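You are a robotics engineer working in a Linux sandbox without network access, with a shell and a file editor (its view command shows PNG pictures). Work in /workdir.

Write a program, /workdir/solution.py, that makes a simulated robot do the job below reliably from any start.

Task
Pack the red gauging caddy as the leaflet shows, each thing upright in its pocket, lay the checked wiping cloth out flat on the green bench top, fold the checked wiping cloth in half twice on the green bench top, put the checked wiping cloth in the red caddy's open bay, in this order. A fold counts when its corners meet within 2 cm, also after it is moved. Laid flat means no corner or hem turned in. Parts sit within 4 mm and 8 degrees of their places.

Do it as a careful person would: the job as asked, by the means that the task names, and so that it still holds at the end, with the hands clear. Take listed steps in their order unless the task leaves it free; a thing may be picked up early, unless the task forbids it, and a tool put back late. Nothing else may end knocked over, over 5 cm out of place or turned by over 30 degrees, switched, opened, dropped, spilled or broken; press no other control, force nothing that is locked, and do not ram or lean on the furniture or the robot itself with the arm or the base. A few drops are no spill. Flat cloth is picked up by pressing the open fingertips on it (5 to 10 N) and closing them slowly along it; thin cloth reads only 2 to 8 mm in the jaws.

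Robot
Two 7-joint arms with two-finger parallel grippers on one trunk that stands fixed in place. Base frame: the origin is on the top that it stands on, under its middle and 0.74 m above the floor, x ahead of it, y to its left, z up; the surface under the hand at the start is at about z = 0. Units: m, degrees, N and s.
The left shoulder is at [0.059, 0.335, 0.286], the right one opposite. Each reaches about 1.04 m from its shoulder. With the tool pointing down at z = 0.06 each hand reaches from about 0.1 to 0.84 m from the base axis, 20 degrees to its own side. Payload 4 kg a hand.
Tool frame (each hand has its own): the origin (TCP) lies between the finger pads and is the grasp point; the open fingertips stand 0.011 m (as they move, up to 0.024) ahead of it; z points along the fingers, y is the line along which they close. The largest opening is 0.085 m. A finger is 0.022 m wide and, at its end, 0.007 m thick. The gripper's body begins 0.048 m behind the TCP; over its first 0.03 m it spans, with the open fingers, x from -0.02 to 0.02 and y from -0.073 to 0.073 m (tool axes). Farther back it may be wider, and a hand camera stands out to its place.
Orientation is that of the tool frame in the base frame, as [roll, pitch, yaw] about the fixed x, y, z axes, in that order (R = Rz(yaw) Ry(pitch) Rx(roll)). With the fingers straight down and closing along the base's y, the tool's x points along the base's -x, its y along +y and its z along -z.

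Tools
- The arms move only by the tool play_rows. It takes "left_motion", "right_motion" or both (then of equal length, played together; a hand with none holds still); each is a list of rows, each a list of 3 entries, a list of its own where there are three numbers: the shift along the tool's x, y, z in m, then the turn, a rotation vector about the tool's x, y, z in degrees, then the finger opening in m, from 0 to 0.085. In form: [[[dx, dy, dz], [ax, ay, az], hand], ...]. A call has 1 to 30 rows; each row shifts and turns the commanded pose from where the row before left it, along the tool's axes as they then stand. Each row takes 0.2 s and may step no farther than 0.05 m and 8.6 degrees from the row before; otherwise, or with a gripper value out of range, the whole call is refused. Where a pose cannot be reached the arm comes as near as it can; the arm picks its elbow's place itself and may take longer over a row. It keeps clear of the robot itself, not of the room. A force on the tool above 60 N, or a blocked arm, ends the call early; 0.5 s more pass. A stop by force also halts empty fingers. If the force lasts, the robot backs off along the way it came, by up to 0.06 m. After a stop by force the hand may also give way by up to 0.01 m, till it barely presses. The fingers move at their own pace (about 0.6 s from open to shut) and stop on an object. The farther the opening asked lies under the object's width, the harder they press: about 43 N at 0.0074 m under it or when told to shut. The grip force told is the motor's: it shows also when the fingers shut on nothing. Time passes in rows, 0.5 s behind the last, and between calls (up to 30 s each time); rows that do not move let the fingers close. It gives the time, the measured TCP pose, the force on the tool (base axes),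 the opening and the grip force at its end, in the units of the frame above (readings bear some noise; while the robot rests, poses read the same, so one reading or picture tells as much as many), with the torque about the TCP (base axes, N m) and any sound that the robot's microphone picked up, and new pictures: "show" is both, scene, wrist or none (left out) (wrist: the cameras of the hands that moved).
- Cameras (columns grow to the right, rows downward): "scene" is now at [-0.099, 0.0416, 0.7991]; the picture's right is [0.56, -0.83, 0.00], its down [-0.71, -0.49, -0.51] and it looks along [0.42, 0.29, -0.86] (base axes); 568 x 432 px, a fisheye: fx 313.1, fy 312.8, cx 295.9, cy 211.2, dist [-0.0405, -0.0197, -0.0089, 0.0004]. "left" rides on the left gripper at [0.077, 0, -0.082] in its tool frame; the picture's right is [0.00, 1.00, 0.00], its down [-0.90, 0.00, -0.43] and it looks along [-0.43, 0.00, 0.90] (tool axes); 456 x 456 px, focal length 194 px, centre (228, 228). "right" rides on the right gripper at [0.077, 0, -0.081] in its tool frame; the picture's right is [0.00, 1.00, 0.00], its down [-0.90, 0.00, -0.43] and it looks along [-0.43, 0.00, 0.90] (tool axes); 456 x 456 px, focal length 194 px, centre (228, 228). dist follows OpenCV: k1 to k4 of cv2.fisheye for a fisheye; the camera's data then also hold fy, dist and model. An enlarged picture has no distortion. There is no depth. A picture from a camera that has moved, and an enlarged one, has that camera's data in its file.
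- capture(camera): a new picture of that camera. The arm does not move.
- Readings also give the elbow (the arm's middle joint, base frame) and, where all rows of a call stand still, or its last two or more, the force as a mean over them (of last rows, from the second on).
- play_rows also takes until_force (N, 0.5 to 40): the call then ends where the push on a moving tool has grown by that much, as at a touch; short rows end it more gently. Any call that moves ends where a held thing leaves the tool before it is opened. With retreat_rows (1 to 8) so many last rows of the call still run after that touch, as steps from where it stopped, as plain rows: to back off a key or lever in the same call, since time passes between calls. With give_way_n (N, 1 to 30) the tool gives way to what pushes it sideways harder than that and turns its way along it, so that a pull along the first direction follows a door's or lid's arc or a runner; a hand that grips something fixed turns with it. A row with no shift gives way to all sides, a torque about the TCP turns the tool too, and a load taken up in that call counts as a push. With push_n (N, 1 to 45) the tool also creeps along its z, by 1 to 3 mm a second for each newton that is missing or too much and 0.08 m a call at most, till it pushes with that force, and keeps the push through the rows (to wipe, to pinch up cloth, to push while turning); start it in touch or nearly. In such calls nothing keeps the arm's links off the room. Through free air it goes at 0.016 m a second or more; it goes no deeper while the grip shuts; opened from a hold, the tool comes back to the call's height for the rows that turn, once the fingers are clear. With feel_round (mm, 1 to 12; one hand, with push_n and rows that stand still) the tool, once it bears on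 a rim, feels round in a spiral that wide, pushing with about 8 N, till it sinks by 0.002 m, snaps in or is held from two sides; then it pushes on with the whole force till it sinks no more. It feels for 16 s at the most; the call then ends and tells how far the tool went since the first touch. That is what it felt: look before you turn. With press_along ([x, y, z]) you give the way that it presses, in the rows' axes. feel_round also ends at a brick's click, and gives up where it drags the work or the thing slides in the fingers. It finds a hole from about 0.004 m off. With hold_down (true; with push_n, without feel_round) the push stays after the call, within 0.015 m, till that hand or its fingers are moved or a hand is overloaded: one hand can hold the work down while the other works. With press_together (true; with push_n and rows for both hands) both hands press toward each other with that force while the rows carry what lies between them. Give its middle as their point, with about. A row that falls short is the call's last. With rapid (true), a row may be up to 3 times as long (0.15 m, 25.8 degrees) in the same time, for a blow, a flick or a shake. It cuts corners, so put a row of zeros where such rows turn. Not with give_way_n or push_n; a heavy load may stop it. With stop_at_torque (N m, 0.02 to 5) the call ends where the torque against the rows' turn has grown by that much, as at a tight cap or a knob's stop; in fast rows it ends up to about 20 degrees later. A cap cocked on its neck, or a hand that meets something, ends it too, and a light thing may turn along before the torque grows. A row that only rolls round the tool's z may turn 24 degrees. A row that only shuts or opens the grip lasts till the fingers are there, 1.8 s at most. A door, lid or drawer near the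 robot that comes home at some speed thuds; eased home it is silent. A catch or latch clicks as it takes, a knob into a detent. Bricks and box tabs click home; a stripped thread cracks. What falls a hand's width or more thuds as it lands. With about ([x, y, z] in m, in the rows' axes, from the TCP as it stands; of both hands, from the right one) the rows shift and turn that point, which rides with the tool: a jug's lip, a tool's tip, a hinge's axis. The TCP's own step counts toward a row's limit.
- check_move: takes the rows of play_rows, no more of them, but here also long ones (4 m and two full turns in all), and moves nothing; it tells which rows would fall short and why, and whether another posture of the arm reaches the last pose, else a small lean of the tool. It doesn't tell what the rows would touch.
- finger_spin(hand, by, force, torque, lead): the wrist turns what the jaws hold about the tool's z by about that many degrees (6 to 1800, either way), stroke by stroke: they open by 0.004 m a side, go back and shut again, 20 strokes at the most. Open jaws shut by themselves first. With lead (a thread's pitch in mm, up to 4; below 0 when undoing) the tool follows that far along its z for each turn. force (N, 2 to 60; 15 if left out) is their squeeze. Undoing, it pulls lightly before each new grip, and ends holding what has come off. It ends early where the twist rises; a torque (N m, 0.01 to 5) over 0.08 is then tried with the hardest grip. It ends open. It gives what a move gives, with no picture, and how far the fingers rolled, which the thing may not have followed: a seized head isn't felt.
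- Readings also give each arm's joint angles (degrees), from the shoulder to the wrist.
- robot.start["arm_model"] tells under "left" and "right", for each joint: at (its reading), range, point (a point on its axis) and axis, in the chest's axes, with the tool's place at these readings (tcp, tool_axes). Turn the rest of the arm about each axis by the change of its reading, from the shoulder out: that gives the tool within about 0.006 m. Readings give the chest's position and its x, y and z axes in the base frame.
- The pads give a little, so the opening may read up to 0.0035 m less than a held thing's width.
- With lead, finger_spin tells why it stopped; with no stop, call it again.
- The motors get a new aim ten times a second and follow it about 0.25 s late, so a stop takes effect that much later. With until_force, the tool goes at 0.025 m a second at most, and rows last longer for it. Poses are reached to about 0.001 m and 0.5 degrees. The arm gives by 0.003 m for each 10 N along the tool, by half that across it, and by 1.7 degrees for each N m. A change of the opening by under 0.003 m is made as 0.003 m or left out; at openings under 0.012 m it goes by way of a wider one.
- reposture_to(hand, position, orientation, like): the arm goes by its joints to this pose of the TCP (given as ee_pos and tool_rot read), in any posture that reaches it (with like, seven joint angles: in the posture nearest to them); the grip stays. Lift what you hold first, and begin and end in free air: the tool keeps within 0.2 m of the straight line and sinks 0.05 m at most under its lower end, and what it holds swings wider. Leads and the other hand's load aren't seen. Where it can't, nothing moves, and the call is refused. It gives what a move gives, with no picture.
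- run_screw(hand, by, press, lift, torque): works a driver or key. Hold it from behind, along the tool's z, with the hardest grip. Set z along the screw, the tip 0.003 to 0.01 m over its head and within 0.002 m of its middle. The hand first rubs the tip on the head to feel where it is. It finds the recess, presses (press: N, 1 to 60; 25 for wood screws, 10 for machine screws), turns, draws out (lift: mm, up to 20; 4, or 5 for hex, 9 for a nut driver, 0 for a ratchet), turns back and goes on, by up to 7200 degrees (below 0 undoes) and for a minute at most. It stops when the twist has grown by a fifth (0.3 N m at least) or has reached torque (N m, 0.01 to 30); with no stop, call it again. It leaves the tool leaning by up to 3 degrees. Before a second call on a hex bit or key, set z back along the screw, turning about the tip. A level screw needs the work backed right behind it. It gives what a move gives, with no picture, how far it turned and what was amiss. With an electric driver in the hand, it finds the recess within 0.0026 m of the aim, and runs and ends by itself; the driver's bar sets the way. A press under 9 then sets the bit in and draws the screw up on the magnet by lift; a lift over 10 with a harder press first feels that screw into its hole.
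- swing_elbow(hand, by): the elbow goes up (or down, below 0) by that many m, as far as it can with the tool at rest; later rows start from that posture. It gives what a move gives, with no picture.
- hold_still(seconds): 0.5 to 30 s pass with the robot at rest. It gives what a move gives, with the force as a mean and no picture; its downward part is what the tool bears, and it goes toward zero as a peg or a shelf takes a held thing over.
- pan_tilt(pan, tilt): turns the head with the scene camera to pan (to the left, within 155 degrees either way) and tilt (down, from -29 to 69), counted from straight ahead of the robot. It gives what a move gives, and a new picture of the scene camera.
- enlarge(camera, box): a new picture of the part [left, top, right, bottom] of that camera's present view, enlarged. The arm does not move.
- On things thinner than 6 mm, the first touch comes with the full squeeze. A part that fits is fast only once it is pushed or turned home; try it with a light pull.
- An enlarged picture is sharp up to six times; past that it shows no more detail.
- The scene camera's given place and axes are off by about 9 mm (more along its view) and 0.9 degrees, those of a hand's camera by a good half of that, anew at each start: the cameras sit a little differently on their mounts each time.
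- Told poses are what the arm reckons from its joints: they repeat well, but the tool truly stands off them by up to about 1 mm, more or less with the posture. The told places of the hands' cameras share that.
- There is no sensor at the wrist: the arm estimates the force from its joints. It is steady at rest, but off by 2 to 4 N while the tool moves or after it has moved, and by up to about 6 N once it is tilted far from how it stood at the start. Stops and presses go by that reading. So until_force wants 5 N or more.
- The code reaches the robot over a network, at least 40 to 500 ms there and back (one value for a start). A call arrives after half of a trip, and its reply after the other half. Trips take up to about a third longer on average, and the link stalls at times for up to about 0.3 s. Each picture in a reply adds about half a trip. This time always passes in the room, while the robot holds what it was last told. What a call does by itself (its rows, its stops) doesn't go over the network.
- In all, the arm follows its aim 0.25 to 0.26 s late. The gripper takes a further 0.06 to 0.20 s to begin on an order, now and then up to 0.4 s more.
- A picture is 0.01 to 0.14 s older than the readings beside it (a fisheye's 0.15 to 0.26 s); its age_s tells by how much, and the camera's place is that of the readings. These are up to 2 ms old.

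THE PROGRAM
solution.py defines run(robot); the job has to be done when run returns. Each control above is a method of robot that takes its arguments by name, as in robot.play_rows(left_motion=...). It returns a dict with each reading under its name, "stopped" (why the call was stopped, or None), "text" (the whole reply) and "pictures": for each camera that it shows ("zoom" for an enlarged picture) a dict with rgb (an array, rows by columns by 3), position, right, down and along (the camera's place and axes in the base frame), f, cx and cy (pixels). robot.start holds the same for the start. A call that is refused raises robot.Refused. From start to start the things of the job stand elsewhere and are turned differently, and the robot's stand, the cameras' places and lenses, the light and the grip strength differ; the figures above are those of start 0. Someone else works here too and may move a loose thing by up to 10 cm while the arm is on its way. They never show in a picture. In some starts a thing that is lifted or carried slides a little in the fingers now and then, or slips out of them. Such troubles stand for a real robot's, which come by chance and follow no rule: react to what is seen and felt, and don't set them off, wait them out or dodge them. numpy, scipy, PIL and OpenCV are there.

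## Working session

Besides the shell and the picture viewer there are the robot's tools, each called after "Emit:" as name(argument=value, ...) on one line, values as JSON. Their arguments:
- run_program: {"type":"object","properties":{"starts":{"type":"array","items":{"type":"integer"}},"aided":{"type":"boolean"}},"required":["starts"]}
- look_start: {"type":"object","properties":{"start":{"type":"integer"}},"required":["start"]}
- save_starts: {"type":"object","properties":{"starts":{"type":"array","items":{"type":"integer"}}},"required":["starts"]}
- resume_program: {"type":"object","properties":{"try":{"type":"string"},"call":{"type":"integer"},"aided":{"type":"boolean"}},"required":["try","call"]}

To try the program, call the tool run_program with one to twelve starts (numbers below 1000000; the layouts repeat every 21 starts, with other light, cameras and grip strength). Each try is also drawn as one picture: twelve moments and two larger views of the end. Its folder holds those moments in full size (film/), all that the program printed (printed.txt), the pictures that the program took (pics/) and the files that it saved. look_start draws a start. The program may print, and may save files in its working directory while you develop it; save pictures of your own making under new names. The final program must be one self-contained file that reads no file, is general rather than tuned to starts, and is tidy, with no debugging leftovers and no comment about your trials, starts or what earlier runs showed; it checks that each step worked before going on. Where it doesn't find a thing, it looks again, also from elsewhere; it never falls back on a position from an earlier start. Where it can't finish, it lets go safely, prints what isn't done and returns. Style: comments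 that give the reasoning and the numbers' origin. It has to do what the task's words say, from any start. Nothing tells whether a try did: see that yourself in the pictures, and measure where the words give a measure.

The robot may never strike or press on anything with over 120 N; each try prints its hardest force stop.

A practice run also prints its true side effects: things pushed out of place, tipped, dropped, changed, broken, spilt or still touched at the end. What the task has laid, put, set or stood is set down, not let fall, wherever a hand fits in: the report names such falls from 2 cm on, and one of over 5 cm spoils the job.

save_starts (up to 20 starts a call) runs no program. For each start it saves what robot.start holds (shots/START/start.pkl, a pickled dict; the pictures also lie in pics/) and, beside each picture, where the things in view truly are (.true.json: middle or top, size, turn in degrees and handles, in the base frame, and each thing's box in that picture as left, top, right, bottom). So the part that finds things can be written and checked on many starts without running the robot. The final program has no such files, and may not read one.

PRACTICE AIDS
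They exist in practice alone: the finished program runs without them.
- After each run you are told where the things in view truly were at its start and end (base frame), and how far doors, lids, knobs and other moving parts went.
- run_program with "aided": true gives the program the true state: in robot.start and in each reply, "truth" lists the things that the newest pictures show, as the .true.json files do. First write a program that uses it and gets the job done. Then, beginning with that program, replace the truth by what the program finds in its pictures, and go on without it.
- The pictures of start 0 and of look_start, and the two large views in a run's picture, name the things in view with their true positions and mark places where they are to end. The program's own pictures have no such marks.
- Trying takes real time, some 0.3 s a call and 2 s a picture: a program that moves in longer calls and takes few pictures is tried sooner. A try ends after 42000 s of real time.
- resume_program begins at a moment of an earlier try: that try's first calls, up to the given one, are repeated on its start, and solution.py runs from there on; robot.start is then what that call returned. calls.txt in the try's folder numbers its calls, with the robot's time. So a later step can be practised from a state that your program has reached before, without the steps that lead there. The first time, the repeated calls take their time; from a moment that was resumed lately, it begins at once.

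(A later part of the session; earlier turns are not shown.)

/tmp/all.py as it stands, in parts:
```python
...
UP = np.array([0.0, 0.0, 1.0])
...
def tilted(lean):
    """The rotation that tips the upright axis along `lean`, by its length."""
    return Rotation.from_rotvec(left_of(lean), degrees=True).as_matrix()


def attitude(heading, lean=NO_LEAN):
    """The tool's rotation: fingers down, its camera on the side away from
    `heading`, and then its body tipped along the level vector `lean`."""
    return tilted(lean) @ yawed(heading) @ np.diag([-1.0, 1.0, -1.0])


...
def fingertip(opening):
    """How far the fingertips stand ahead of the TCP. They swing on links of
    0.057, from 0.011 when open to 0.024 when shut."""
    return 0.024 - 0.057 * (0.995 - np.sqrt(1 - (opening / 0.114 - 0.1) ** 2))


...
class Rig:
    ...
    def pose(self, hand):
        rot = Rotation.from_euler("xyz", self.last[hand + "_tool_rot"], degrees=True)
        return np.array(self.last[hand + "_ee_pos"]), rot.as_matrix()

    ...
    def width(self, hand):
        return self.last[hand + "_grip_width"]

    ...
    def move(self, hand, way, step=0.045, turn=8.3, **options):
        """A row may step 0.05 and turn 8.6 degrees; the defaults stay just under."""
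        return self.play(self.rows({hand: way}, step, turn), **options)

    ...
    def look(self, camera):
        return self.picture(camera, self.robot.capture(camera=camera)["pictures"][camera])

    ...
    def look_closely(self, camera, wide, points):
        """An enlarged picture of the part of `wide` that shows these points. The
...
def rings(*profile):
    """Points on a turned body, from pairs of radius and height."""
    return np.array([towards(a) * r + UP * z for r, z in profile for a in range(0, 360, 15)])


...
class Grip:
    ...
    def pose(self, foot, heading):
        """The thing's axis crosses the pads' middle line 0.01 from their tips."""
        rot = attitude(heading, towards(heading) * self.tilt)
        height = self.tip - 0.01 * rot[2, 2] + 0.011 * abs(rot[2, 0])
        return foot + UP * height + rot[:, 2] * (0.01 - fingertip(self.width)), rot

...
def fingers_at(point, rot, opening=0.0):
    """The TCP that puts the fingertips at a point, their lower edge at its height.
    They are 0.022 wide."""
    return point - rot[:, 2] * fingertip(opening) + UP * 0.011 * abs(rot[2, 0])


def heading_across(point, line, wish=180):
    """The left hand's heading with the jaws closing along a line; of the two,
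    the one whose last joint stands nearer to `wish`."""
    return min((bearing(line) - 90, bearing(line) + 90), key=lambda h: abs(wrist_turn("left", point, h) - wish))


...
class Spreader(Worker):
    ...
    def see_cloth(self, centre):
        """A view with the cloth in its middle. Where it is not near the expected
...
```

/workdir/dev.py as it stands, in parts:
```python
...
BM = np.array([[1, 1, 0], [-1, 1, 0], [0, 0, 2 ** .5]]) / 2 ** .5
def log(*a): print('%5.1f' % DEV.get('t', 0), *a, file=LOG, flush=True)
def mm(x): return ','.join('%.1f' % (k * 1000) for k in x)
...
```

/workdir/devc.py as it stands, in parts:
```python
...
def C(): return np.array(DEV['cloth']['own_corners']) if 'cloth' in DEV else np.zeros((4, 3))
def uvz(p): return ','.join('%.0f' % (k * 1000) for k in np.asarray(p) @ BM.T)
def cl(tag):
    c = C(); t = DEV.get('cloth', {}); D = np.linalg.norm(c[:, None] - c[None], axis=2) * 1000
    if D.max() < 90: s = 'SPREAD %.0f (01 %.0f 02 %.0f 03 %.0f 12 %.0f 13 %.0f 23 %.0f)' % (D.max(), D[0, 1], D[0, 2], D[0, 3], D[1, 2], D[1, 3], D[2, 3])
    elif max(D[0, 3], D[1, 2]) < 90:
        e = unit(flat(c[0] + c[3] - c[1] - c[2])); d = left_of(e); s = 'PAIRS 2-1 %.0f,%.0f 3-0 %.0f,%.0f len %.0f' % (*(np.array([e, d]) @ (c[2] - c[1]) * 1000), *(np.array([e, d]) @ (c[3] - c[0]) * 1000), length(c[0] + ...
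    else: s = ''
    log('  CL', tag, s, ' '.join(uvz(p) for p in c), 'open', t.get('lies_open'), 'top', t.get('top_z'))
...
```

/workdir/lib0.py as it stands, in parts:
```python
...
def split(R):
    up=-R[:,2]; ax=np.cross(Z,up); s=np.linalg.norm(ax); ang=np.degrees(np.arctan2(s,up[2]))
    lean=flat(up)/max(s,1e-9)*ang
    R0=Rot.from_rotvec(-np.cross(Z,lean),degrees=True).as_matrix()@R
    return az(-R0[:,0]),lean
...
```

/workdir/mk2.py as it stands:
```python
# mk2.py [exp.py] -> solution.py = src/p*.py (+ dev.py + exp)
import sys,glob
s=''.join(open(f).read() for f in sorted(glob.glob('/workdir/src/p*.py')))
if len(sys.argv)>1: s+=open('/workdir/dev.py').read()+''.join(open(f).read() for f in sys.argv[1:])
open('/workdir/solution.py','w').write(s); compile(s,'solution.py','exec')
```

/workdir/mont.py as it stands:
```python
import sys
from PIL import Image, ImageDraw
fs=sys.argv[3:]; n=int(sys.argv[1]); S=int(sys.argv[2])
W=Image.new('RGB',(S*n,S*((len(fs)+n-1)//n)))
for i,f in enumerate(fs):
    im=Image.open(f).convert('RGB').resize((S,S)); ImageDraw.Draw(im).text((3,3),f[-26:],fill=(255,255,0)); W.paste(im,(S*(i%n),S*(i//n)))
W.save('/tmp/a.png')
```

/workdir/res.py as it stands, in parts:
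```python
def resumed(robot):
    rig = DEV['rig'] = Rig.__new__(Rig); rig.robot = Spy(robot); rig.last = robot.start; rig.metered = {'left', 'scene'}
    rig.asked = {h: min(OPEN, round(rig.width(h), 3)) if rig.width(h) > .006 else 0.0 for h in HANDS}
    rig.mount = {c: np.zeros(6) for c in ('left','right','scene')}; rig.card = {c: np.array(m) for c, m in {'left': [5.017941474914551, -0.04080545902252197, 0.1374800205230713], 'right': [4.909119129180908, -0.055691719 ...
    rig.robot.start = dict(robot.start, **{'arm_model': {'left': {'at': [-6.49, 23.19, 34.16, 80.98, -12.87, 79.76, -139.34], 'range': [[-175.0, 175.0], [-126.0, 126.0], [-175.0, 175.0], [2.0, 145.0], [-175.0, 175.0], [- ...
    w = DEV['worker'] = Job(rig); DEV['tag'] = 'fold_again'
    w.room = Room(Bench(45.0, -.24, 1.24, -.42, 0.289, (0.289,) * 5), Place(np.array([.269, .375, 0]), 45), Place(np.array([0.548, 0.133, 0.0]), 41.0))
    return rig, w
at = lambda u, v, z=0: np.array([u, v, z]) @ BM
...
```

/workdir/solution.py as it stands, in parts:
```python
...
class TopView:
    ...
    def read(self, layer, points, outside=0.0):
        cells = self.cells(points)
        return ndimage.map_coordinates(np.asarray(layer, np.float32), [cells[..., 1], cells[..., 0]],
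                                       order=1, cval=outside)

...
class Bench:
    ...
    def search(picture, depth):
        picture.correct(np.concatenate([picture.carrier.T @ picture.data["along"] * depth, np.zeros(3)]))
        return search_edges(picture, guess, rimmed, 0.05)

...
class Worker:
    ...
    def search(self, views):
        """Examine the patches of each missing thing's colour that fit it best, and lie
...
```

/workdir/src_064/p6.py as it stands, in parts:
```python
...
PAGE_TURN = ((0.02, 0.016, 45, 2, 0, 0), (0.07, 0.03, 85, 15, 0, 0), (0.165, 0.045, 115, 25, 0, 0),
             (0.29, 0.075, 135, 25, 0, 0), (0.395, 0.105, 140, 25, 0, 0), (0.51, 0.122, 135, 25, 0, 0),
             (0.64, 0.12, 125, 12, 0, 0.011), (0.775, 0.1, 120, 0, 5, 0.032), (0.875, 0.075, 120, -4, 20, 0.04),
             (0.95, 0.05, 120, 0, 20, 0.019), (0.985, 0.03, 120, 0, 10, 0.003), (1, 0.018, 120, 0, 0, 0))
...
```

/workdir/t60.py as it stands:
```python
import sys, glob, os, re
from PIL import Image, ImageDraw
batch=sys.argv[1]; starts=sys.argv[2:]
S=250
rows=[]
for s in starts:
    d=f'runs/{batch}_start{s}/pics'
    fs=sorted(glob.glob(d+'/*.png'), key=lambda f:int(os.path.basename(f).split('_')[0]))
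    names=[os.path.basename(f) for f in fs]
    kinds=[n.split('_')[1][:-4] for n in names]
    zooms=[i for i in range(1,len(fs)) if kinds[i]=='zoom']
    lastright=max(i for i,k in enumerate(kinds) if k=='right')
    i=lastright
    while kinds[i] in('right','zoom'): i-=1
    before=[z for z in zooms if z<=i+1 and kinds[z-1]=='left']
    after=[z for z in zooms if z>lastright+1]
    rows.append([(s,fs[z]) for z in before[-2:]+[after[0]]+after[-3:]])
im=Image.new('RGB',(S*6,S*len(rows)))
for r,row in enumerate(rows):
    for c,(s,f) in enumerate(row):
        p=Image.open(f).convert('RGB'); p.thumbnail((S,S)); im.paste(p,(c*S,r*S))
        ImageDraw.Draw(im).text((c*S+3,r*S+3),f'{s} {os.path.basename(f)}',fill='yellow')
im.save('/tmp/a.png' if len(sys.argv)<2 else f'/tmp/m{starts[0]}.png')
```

```bash
cd /workdir; cp final_064.py solution.py; cat runs/067*/log.txt | cut -c1-220; python mont.py 4 400 $(ls runs/067*/p0*.png | grep -v "scene.png" | head -8)
```

```text
  0.0 held tip 738,84,104 w 2.4 corners in tool 36.6,-4.0,-19.4 43.2,8.6,-16.9
  0.0   CL held PAIRS 2-1 -9,-4 3-0 -12,-3 len 146 773,78,126 810,-4,1 817,-10,10 781,69,118 open 0.3 top 0.126
  0.0 heading -135.0
492.7 st0.775 tip 735,65,101 w 2.4 corners in tool 36.7,-4.2,-19.4 43.1,10.3,-16.7
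492.7   CL st0.775 PAIRS 2-1 -10,-3 3-0 -13,0 len 134 770,59,123 810,-4,1 817,-10,10 777,47,114 open 0.27 top 0.123
494.1 st0.875 tip 727,36,79 w 2.4 corners in tool 37.6,-1.0,-19.1 20.9,31.2,-10.6
494.1   CL st0.875 PAIRS 2-1 -9,4 3-0 2,25 len 109 757,25,107 810,-4,1 817,-11,10 747,3,79 open 0.28 top 0.107
495.4 st0.950 tip 748,14,52 w 2.4 corners in tool 36.7,-4.0,-19.8 37.7,20.4,-8.8
495.4   CL st0.950 SPREAD 89 (01 89 02 86 03 27 12 13 13 67 23 62) 776,8,83 809,-4,1 816,-11,10 784,-8,63 open 0.27 top 0.083
496.5 st0.985 tip 764,3,32 w 2.4 corners in tool 37.5,-3.8,-19.0 41.0,16.3,-11.2
496.5   CL st0.985 SPREAD 58 (01 58 02 53 03 22 12 14 13 43 23 36) 798,-3,56 817,-4,1 825,-11,11 804,-16,40 open 0.26 top 0.056
497.7 st1.000 tip 767,-0,19 w 2.4 corners in tool 36.9,-2.6,-19.6 38.3,19.4,-12.6
497.7   CL st1.000 SPREAD 40 (01 40 02 36 03 23 12 13 13 31 23 28) 804,-8,37 820,-4,1 828,-11,10 805,-23,20 open 0.26 top 0.037
503.6 see #18 area 0.28 mid 739,55,0 edge 289.0 byaw 45.0 edge err -0.0
503.6   CL seen SPREAD 26 (01 24 02 25 03 11 12 12 13 26 23 24) 805,-21,7 820,-4,1 828,-12,5 810,-28,1 open 0.27 top 0.032
```

View /tmp/a.png

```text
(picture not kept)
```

```bash
cd /workdir; cmp solution.py final_064.py && echo "solution.py is the validated file"
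cat > t64.py <<'EOF'
import re,glob,numpy as np,sys
def cs(l): return np.array([[int(k) for k in m] for m in re.findall(r'(-?\d+),(-?\d+),(-?\d+)',l)[-4:]],float)
for b in sys.argv[1:]:
  for run in sorted(glob.glob('runs/%s_*'%b)):
    try: L=open(run+'/log.txt').read()
    except: continue
    if '== fold_again' not in L: continue
    L=L.split('== fold_again')[1].split('== stow')[0].split('\n')
    g=[l for l in L if 'CL gripped' in l]; s=[l for l in L if 'CL seen SPREAD' in l]
    if not g or not s: continue
    a,c=cs(g[-1]),cs(s[0]); d=(c-a)[[1,2],:2].mean(0); t=(c[[0,3]].mean(0)-c[[1,2]].mean(0))[:2]
    print(run[5:8],run[-3:],'bottom moved %4.1f,%4.1f'%tuple(d),' top-bottom %5.1f,%5.1f'%tuple(t),re.search(r'SPREAD \d+',s[0]).group(0), 'top u - gripped u %.1f'%(c[[0,3],0].mean()-a[[0,3],0].mean()))
EOF
python t64.py 056 058 060 062
```

```text
solution.py is the validated file
056 153 bottom moved  0.0,-3.5  top-bottom  -4.5,  6.5 SPREAD 19 top u - gripped u 1.5
056 154 bottom moved  0.5,-1.5  top-bottom  -9.5,  3.0 SPREAD 18 top u - gripped u -3.0
056 155 bottom moved  0.5,-3.5  top-bottom  -3.0,  0.0 SPREAD 11 top u - gripped u -1.5
056 156 bottom moved  0.0,-2.5  top-bottom  -3.0,  1.0 SPREAD 13 top u - gripped u -1.0
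056 157 bottom moved  2.0,-4.5  top-bottom  -4.0,  0.5 SPREAD 12 top u - gripped u 5.0
056 158 bottom moved  1.0,-0.5  top-bottom  -3.5,  3.5 SPREAD 13 top u - gripped u -1.0
056 159 bottom moved  1.0,-2.0  top-bottom  -5.5,  2.5 SPREAD 13 top u - gripped u -2.0
056 160 bottom moved  0.5,-2.0  top-bottom  -1.5,  0.5 SPREAD 12 top u - gripped u 2.0
056 161 bottom moved  2.0,-4.5  top-bottom  -4.0,  2.5 SPREAD 15 top u - gripped u 2.5
056 162 bottom moved  0.5,-2.5  top-bottom  -7.0,  1.5 SPREAD 14 top u - gripped u -4.0
056 163 bottom moved  0.5,-2.5  top-bottom  -3.5,  4.5 SPREAD 13 top u - gripped u 2.5
058 164 bottom moved  2.0,-5.0  top-bottom  -4.0, -4.5 SPREAD 11 top u - gripped u 0.0
058 165 bottom moved  2.0,-3.0  top-bottom  -4.0, -4.5 SPREAD 12 top u - gripped u -0.5
058 166 bottom moved  0.0,-2.5  top-bottom  -5.0, -1.0 SPREAD 9 top u - gripped u 2.5
058 167 bottom moved  2.0,-9.0  top-bottom   0.5,  1.5 SPREAD 12 top u - gripped u 4.0
058 168 bottom moved  2.5,-6.0  top-bottom  -8.5, -6.0 SPREAD 14 top u - gripped u 2.0
058 169 bottom moved  0.5,-6.5  top-bottom  -1.0,  0.0 SPREAD 13 top u - gripped u 7.0
058 170 bottom moved  0.0,-4.0  top-bottom  -0.5, -2.0 SPREAD 11 top u - gripped u 1.0
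058 172 bottom moved  4.0,-4.5  top-bottom  -4.5, -2.5 SPREAD 11 top u - gripped u 1.5
058 173 bottom moved  1.0,-5.0  top-bottom  -0.5, -1.5 SPREAD 12 top u - gripped u 4.5
058 174 bottom moved  0.0,-3.0  top-bottom  -5.0, -0.5 SPREAD 14 top u - gripped u 0.5
058 175 bottom moved  1.0,-4.5  top-bottom   0.5, -4.0 SPREAD 11 top u - gripped u 10.5
058 176 bottom moved -0.5,-4.0  top-bottom  -5.5, -2.0 SPREAD 15 top u - gripped u -0.5
060 189 bottom moved  0.0,-2.5  top-bottom  -4.0, -3.0 SPREAD 11 top u - gripped u -1.0
060 190 bottom moved  0.5,-4.5  top-bottom  -8.0, -0.5 SPREAD 16 top u - gripped u -1.5
060 191 bottom moved  0.5,-2.5  top-bottom  -3.5, -0.5 SPREAD 9 top u - gripped u -4.5
060 192 bottom moved  0.5,-2.5  top-bottom  -8.5, -6.0 SPREAD 14 top u - gripped u -7.0
060 194 bottom moved  0.5,-3.5  top-bottom -11.5, -7.0 SPREAD 20 top u - gripped u -3.0
060 195 bottom moved  0.5,-2.5  top-bottom  -4.5,  2.0 SPREAD 12 top u - gripped u 0.0
060 196 bottom moved -1.0,-5.0  top-bottom  -9.0, -9.0 SPREAD 16 top u - gripped u 2.5
060 197 bottom moved  1.0,-2.5  top-bottom  -3.5,  3.0 SPREAD 12 top u - gripped u 0.0
060 198 bottom moved  0.5,-1.5  top-bottom  -4.0, -0.5 SPREAD 10 top u - gripped u -2.0
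060 199 bottom moved  2.0,-3.0  top-bottom  -5.0, -0.5 SPREAD 13 top u - gripped u 0.5
060 200 bottom moved  1.5,-5.0  top-bottom  -7.0, -1.5 SPREAD 14 top u - gripped u 1.0
062 201 bottom moved  1.0,-2.5  top-bottom  -6.0, -3.0 SPREAD 12 top u - gripped u 0.5
062 202 bottom moved  1.0,-4.0  top-bottom  -3.5,  0.5 SPREAD 13 top u - gripped u 2.0
062 203 bottom moved  0.5,-4.0  top-bottom  -2.5,  1.0 SPREAD 10 top u - gripped u 4.0
062 204 bottom moved  0.5,-3.5  top-bottom  -2.0, -5.0 SPREAD 10 top u - gripped u 6.5
062 205 bottom moved  0.0,-1.5  top-bottom   0.0,  0.5 SPREAD 11 top u - gripped u 2.0
062 206 bottom moved  0.5,-3.0  top-bottom  -7.0, -4.0 SPREAD 13 top u - gripped u 2.5
062 208 bottom moved  1.5,-3.5  top-bottom  -0.5,  0.5 SPREAD 12 top u - gripped u 0.5
062 209 bottom moved  1.5,-6.0  top-bottom  -2.5, -1.5 SPREAD 11 top u - gripped u 6.5
062 210 bottom moved  0.0,-3.0  top-bottom  -1.0, -2.5 SPREAD 10 top u - gripped u 1.5
062 211 bottom moved  1.5,-4.0  top-bottom  -0.5, -2.5 SPREAD 10 top u - gripped u -2.0
062 212 bottom moved  1.5,-5.0  top-bottom  -5.0,  0.0 SPREAD 13 top u - gripped u 0.5
```

```bash
cd /workdir; cat > e30.py <<'EOF'
def state(rig, tag):
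    p, R = rig.pose('left'); tip = p + R[:, 2] * fingertip(0); log(tag, 'tip', uvz(tip), 'w %.1f' % (rig.width('left') * 1000), 'corners in tool', ' '.join(mm((c - tip) @ R) for c in C()[[0, 3]])); cl(tag)
def run(robot):
    rig, w = resumed(robot)
    try:
        inward, spine = at(0, -1), at(-1, 0)
        start, end = at(.7645, .2895), at(.767, .009)
        heading = heading_across(start, inward); way = []
        for share, height, pitch, twist, roll, aside in PAGE_TURN[7:]:
            rot = tilted(spine * roll) @ attitude(heading + twist, inward * (pitch - 90))
            way.append((fingers_at(start + (end - start) * share + spine * aside + UP * height, rot), rot, None))
        rig.move('left', way, step=0.015)
        for _ in range(2):
            wide = rig.look('left'); state(rig, 'landed')
            point, rot = rig.pose('left')
            rig.look_closely('left', wide, at(.81, .02) + rings((0.07, 0)))
            rig.move('left', [(point + at(.007, 0), rot, None)], step=0.015)
        rig.look('left'); state(rig, 'followed')
        point, rot = rig.pose('left')
        back = point - rot[:, 2] * 0.045
        rig.move("left", [(point, rot, 0.038)] * 3 + [(back, rot, None), (back + UP * 0.04, rot, None)], step=0.015)
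        w.see_cloth(at(.735, .07))
    except Exception: log(traceback.format_exc())
EOF
python mk2.py devc.py res.py e30.py
```

```text
(no output)
```

Emit:
resume_program(try="065_start235", call=303, aided=true)

```text
start 235: the program ran to its end; ended at 502 s after 12 calls; force stops 0; side effects: none; picture: runs/068_start235/film.png
truly, at the start (base frame, m): dip bottle middle [0.115, 0.092, 0.048], turned 76.0 degrees; dip bottle middle [0.188, 0.162, 0.048], turned 27.0 degrees; dip tape middle [-0.004, 0.152, 0.032], turned -93.0 degrees; water paste tub middle [0.192, -0.087, 0.026], turned 45.0 degrees; fuel paste tub middle [0.182, 0.045, 0.029], turned -81.0 degrees; dip weight middle [0.28, 0.075, 0.044], turned 96.0 degrees; safety torch middle [0.114, 0.245, 0.048], turned 115.0 degrees; cased thermometer middle [0.117, -0.018, 0.072], turned -135.0 degrees; checked wiping cloth middle [0.536, 0.587, 0.004], its own corners [[0.488, 0.621, 0.002], [0.333, 0.5, 0.014], [0.628, 0.589, 0.002], [0.737, 0.661, 0.001]], 70% lying open; green bench top top [0.403, 0.304, 0.0], turned -135.0 degrees; red caddy's open bay top [0.218, 0.425, 0.004], turned -135.0 degrees; leaflet middle [0.548, 0.133, 0.133], turned -139.0 degrees; gauging caddy middle [0.269, 0.375, 0.019], turned -135.0 degrees
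truly, at the end (base frame, m): dip bottle middle [0.411, 0.328, 0.056], turned 151.0 degrees; dip bottle middle [0.368, 0.284, 0.056], turned 102.0 degrees; dip tape middle [0.309, 0.232, 0.04], turned -136.0 degrees; water paste tub middle [0.361, 0.382, 0.034], turned 136.0 degrees; fuel paste tub middle [0.324, 0.345, 0.037], turned 54.0 degrees; dip weight middle [0.288, 0.317, 0.052], turned 171.0 degrees; safety torch middle [0.261, 0.284, 0.056], turned -161.0 degrees; cased thermometer middle [0.317, 0.283, 0.076], turned -59.0 degrees; checked wiping cloth middle [0.488, 0.57, 0.006], its own corners [[0.587, 0.573, 0.009], [0.591, 0.593, 0.001], [0.601, 0.596, 0.007], [0.594, 0.572, 0.005]], 28% lying open; red caddy's open bay top [0.218, 0.425, 0.004], turned -135.0 degrees; gauging caddy middle [0.269, 0.375, 0.019], turned -135.0 degrees
```

```bash
cd /workdir; cp final_064.py solution.py; cat runs/068*/log.txt | cut -c1-220; python mont.py 3 450 $(ls runs/068*/p0*.png | head -7 | sed 6d)
```

```text
494.7 landed tip 767,10,18 w 2.4 corners in tool 37.0,-2.3,-19.4 39.3,19.8,-13.7
494.7   CL landed SPREAD 41 (01 41 02 40 03 23 12 14 13 28 23 29) 804,2,36 824,-4,1 833,-8,10 806,-14,20 open 0.27 top 0.036
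495.9 landed tip 775,10,18 w 2.4 corners in tool 37.2,-2.6,-19.4 40.1,17.2,-13.5
495.9   CL landed SPREAD 40 (01 40 02 39 03 21 12 14 13 28 23 28) 812,3,36 831,-1,1 840,-6,10 815,-11,21 open 0.28 top 0.036
496.9 followed tip 781,10,17 w 2.4 corners in tool 37.3,-3.6,-19.9 41.0,14.3,-12.9
496.9   CL followed SPREAD 40 (01 40 02 38 03 20 12 13 13 27 23 27) 819,3,36 837,1,1 846,-3,10 822,-9,21 open 0.28 top 0.036
502.1 see #12 area 0.29 mid 747,55,0 edge 289.0 byaw 45.0 edge err 0.0
502.1   CL seen SPREAD 27 (01 22 02 27 03 8 12 12 13 22 23 25) 820,-10,9 837,1,1 846,-4,7 824,-16,5 open 0.28 top 0.026
```

View /tmp/a.png

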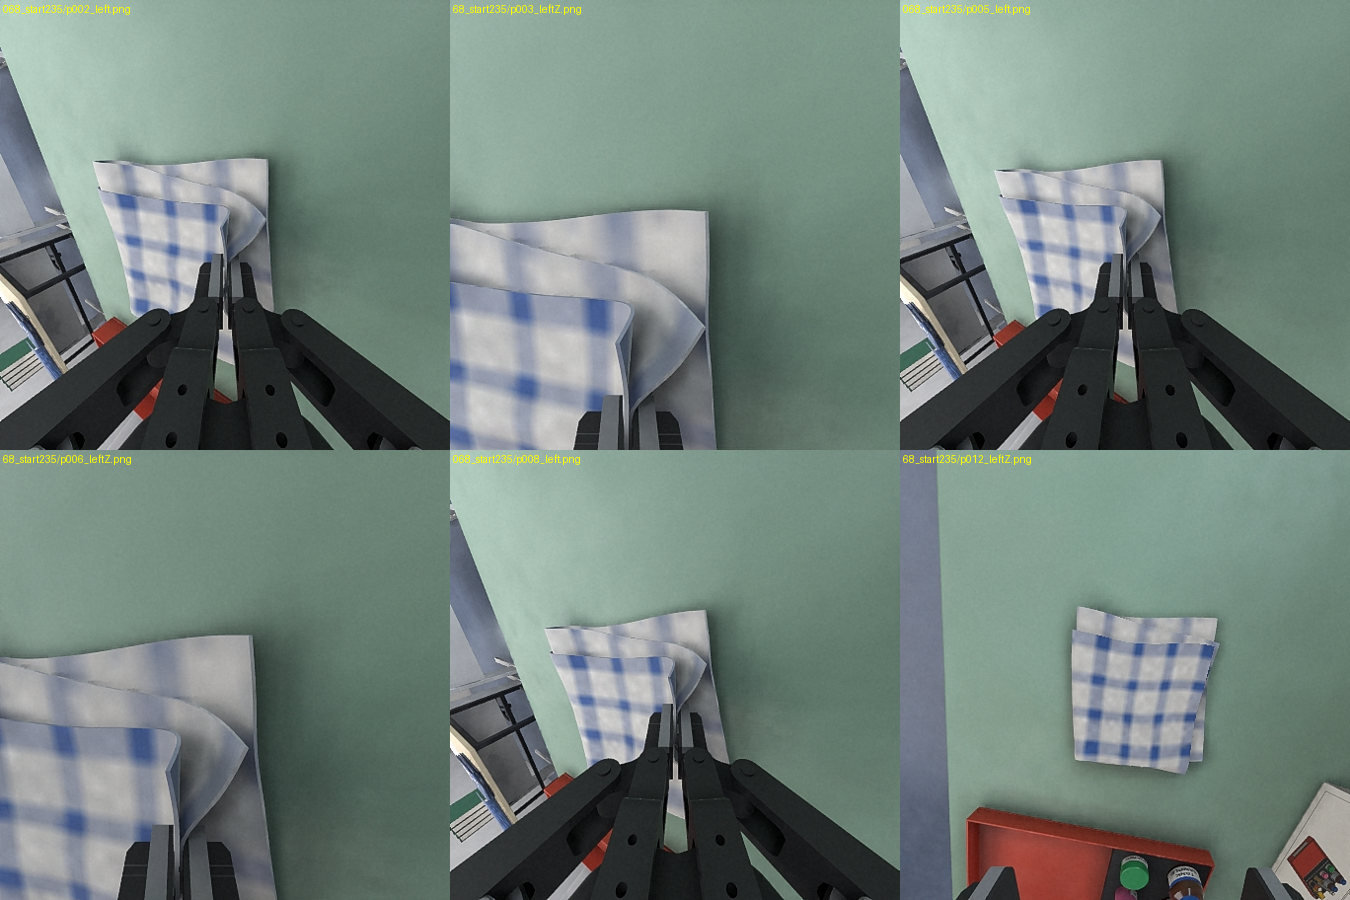

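```bash
cd /workdir; cat > e31.py <<'EOF'
def state(rig, tag):
    p, R = rig.pose('left'); tip = p + R[:, 2] * fingertip(0); log(tag, 'tip', uvz(tip), 'w %.1f' % (rig.width('left') * 1000), 'corners in tool', ' '.join(mm((c - tip) @ R) for c in C()[[0, 3]])); cl(tag)
def run(robot):
    rig, w = resumed(robot)
    try:
        inward, spine = at(0, -1), at(-1, 0)
        start, end = at(.7645, .2895), at(.767, .009)
        heading = heading_across(start, inward)
        def stations(rows, k=1, shift=0):
            way = []
            for share, height, pitch, twist, roll, aside in rows:
                rot = tilted(spine * roll) @ attitude(heading + twist, inward * (pitch - 90))
                way.append((fingers_at(start + (end - start) * share + spine * (aside * k - shift) + UP * height, rot), rot, None))
            return way
        def snap2(tag):
            wide = rig.look('left'); state(rig, tag)
        rig.move('left', stations(PAGE_TURN[7:]), step=0.015); snap2('landed')
        rig.move('left', stations(PAGE_TURN[5:-1][::-1], 0, .014), step=0.015); snap2('back')
        shift = (C()[[1, 2]] @ BM.T)[:, 0].mean() - .8135; log('shift', shift)
        rig.move('left', stations(PAGE_TURN[6:9], .7, shift), step=0.015); snap2('aside')
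        rig.move('left', stations(PAGE_TURN[9:], .7, shift), step=0.015); snap2('landed')
        point, rot = rig.pose('left')
        back = point - rot[:, 2] * 0.045
        rig.move("left", [(point, rot, 0.038)] * 3 + [(back, rot, None), (back + UP * 0.04, rot, None)], step=0.015)
        w.see_cloth(at(.735, .07))
    except Exception: log(traceback.format_exc())
EOF
python mk2.py devc.py res.py e31.py
```

```text
(no output)
```

Emit:
resume_program(try="065_start235", call=303, aided=true)

```text
start 235: the program ran to its end; ended at 511 s after 12 calls; force stops 0; side effects: none; picture: runs/069_start235/film.png
truly, at the start (base frame, m): dip bottle middle [0.115, 0.092, 0.048], turned 76.0 degrees; dip bottle middle [0.188, 0.162, 0.048], turned 27.0 degrees; dip tape middle [-0.004, 0.152, 0.032], turned -93.0 degrees; water paste tub middle [0.192, -0.087, 0.026], turned 45.0 degrees; fuel paste tub middle [0.182, 0.045, 0.029], turned -81.0 degrees; dip weight middle [0.28, 0.075, 0.044], turned 96.0 degrees; safety torch middle [0.114, 0.245, 0.048], turned 115.0 degrees; cased thermometer middle [0.117, -0.018, 0.072], turned -135.0 degrees; checked wiping cloth middle [0.536, 0.587, 0.004], its own corners [[0.488, 0.621, 0.002], [0.333, 0.5, 0.014], [0.628, 0.589, 0.002], [0.737, 0.661, 0.001]], 70% lying open; green bench top top [0.403, 0.304, 0.0], turned -135.0 degrees; red caddy's open bay top [0.218, 0.425, 0.004], turned -135.0 degrees; leaflet middle [0.548, 0.133, 0.133], turned -139.0 degrees; gauging caddy middle [0.269, 0.375, 0.019], turned -135.0 degrees
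truly, at the end (base frame, m): dip bottle middle [0.411, 0.328, 0.056], turned 151.0 degrees; dip bottle middle [0.368, 0.284, 0.056], turned 102.0 degrees; dip tape middle [0.309, 0.232, 0.04], turned -136.0 degrees; water paste tub middle [0.361, 0.382, 0.034], turned 136.0 degrees; fuel paste tub middle [0.324, 0.345, 0.037], turned 54.0 degrees; dip weight middle [0.288, 0.317, 0.052], turned 171.0 degrees; safety torch middle [0.261, 0.284, 0.056], turned -161.0 degrees; cased thermometer middle [0.317, 0.283, 0.076], turned -59.0 degrees; checked wiping cloth middle [0.495, 0.578, 0.006], its own corners [[0.596, 0.585, 0.008], [0.596, 0.587, 0.001], [0.608, 0.588, 0.004], [0.601, 0.585, 0.005]], 28% lying open; red caddy's open bay top [0.218, 0.425, 0.004], turned -135.0 degrees; gauging caddy middle [0.269, 0.375, 0.019], turned -135.0 degrees
```

```bash
cd /workdir; cp final_064.py solution.py; cat runs/069*/log.txt | cut -c1-220; python mont.py 3 450 $(ls runs/069*/p0*.png)
```

```text
494.7 landed tip 767,10,18 w 2.4 corners in tool 37.0,-2.3,-19.4 39.3,19.8,-13.7
494.7   CL landed SPREAD 41 (01 41 02 40 03 23 12 14 13 28 23 29) 804,2,36 824,-4,1 833,-8,10 806,-14,20 open 0.27 top 0.036
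499.5 back tip 780,148,125 w 2.4 corners in tool 37.3,1.2,-19.3 43.0,12.3,-15.7
499.5   CL back PAIRS 2-1 -7,-8 3-0 -4,-9 len 204 815,144,149 837,-1,1 846,-7,10 824,141,141 open 0.3 top 0.149
499.5 shift 0.027957069611991403
502.0 aside tip 767,44,79 w 2.4 corners in tool 35.7,-6.5,-19.7 40.9,16.3,-9.3
502.0   CL aside PAIRS 2-1 -10,-1 3-0 -18,5 len 109 794,37,109 837,-1,1 846,-7,10 805,23,91 open 0.28 top 0.109
505.0 landed tip 794,8,18 w 2.4 corners in tool 37.4,-3.6,-19.7 41.7,14.3,-11.6
505.0   CL landed SPREAD 37 (01 37 02 34 03 20 12 14 13 20 23 15) 832,1,37 837,-6,1 846,-13,10 836,-10,21 open 0.27 top 0.037
510.3 see #12 area 0.28 mid 757,57,0 edge 289.0 byaw 45.0 edge err -0.0
510.3   CL seen SPREAD 13 (01 7 02 13 03 6 12 12 13 7 23 8) 835,-8,8 837,-6,1 846,-14,4 839,-11,5 open 0.28 top 0.028
```

View /tmp/a.png

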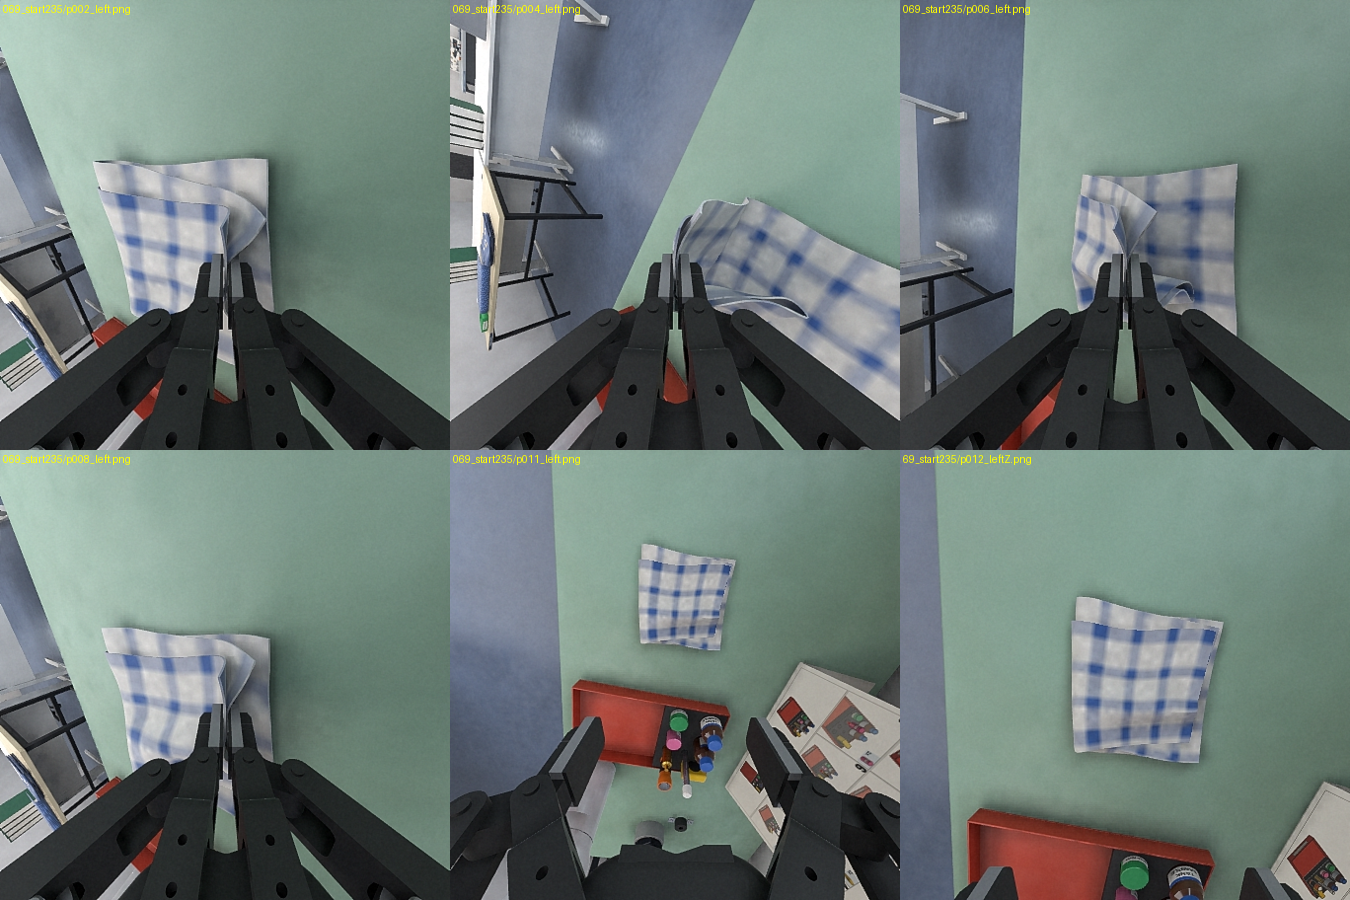

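```bash
cd /workdir
python t60.py 065 225 226 227 228 229; python t60.py 065 230 231 232 233 236
cat > t65.py <<'EOF'
import sys, glob, os
from PIL import Image, ImageDraw
S=260; rows=[]
for s in sys.argv[1:]:
    fs=sorted(glob.glob(f'runs/065_start{s}/pics/*.png'), key=lambda f:int(os.path.basename(f).split('_')[0]))
    k=[os.path.basename(f).split('_')[1][:-4] for f in fs]
    sc=[i for i in range(len(fs)) if k[i]=='scene']
    for i in sc[4::2]:
        hands=[j for j in range(i) if k[j] in('left','right')]
        later=[j for j in range(i,len(fs)) if k[j] in('left','right')]
        rows.append([(s,fs[j]) for j in hands[-2:]+[i+2,i+3]+later[:2]])
im=Image.new('RGB',(S*6,S*len(rows)))
for r,row in enumerate(rows):
    for c,(s,f) in enumerate(row):
        p=Image.open(f).convert('RGB'); p.thumbnail((S,S)); im.paste(p,(c*S,r*S))
        ImageDraw.Draw(im).text((c*S+3,r*S+3),f'{s} {os.path.basename(f)}',fill='yellow')
im.save('/tmp/b.png')
EOF
python t65.py 225 226 227 228 230 232 235; python - <<'EOF'
from PIL import Image
a,b=Image.open('/tmp/m225.png'),Image.open('/tmp/m230.png')
keep=[0,2,3,5]
im=Image.new('RGB',(250*8,1250))
for n,s in enumerate((a,b)):
    for c,k in enumerate(keep): im.paste(s.crop((250*k,0,250*k+250,1250)),(250*(4*n+c),0))
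im.resize((1600,1000)).save('/tmp/a.png')
EOF
```

```text
(no output)
```

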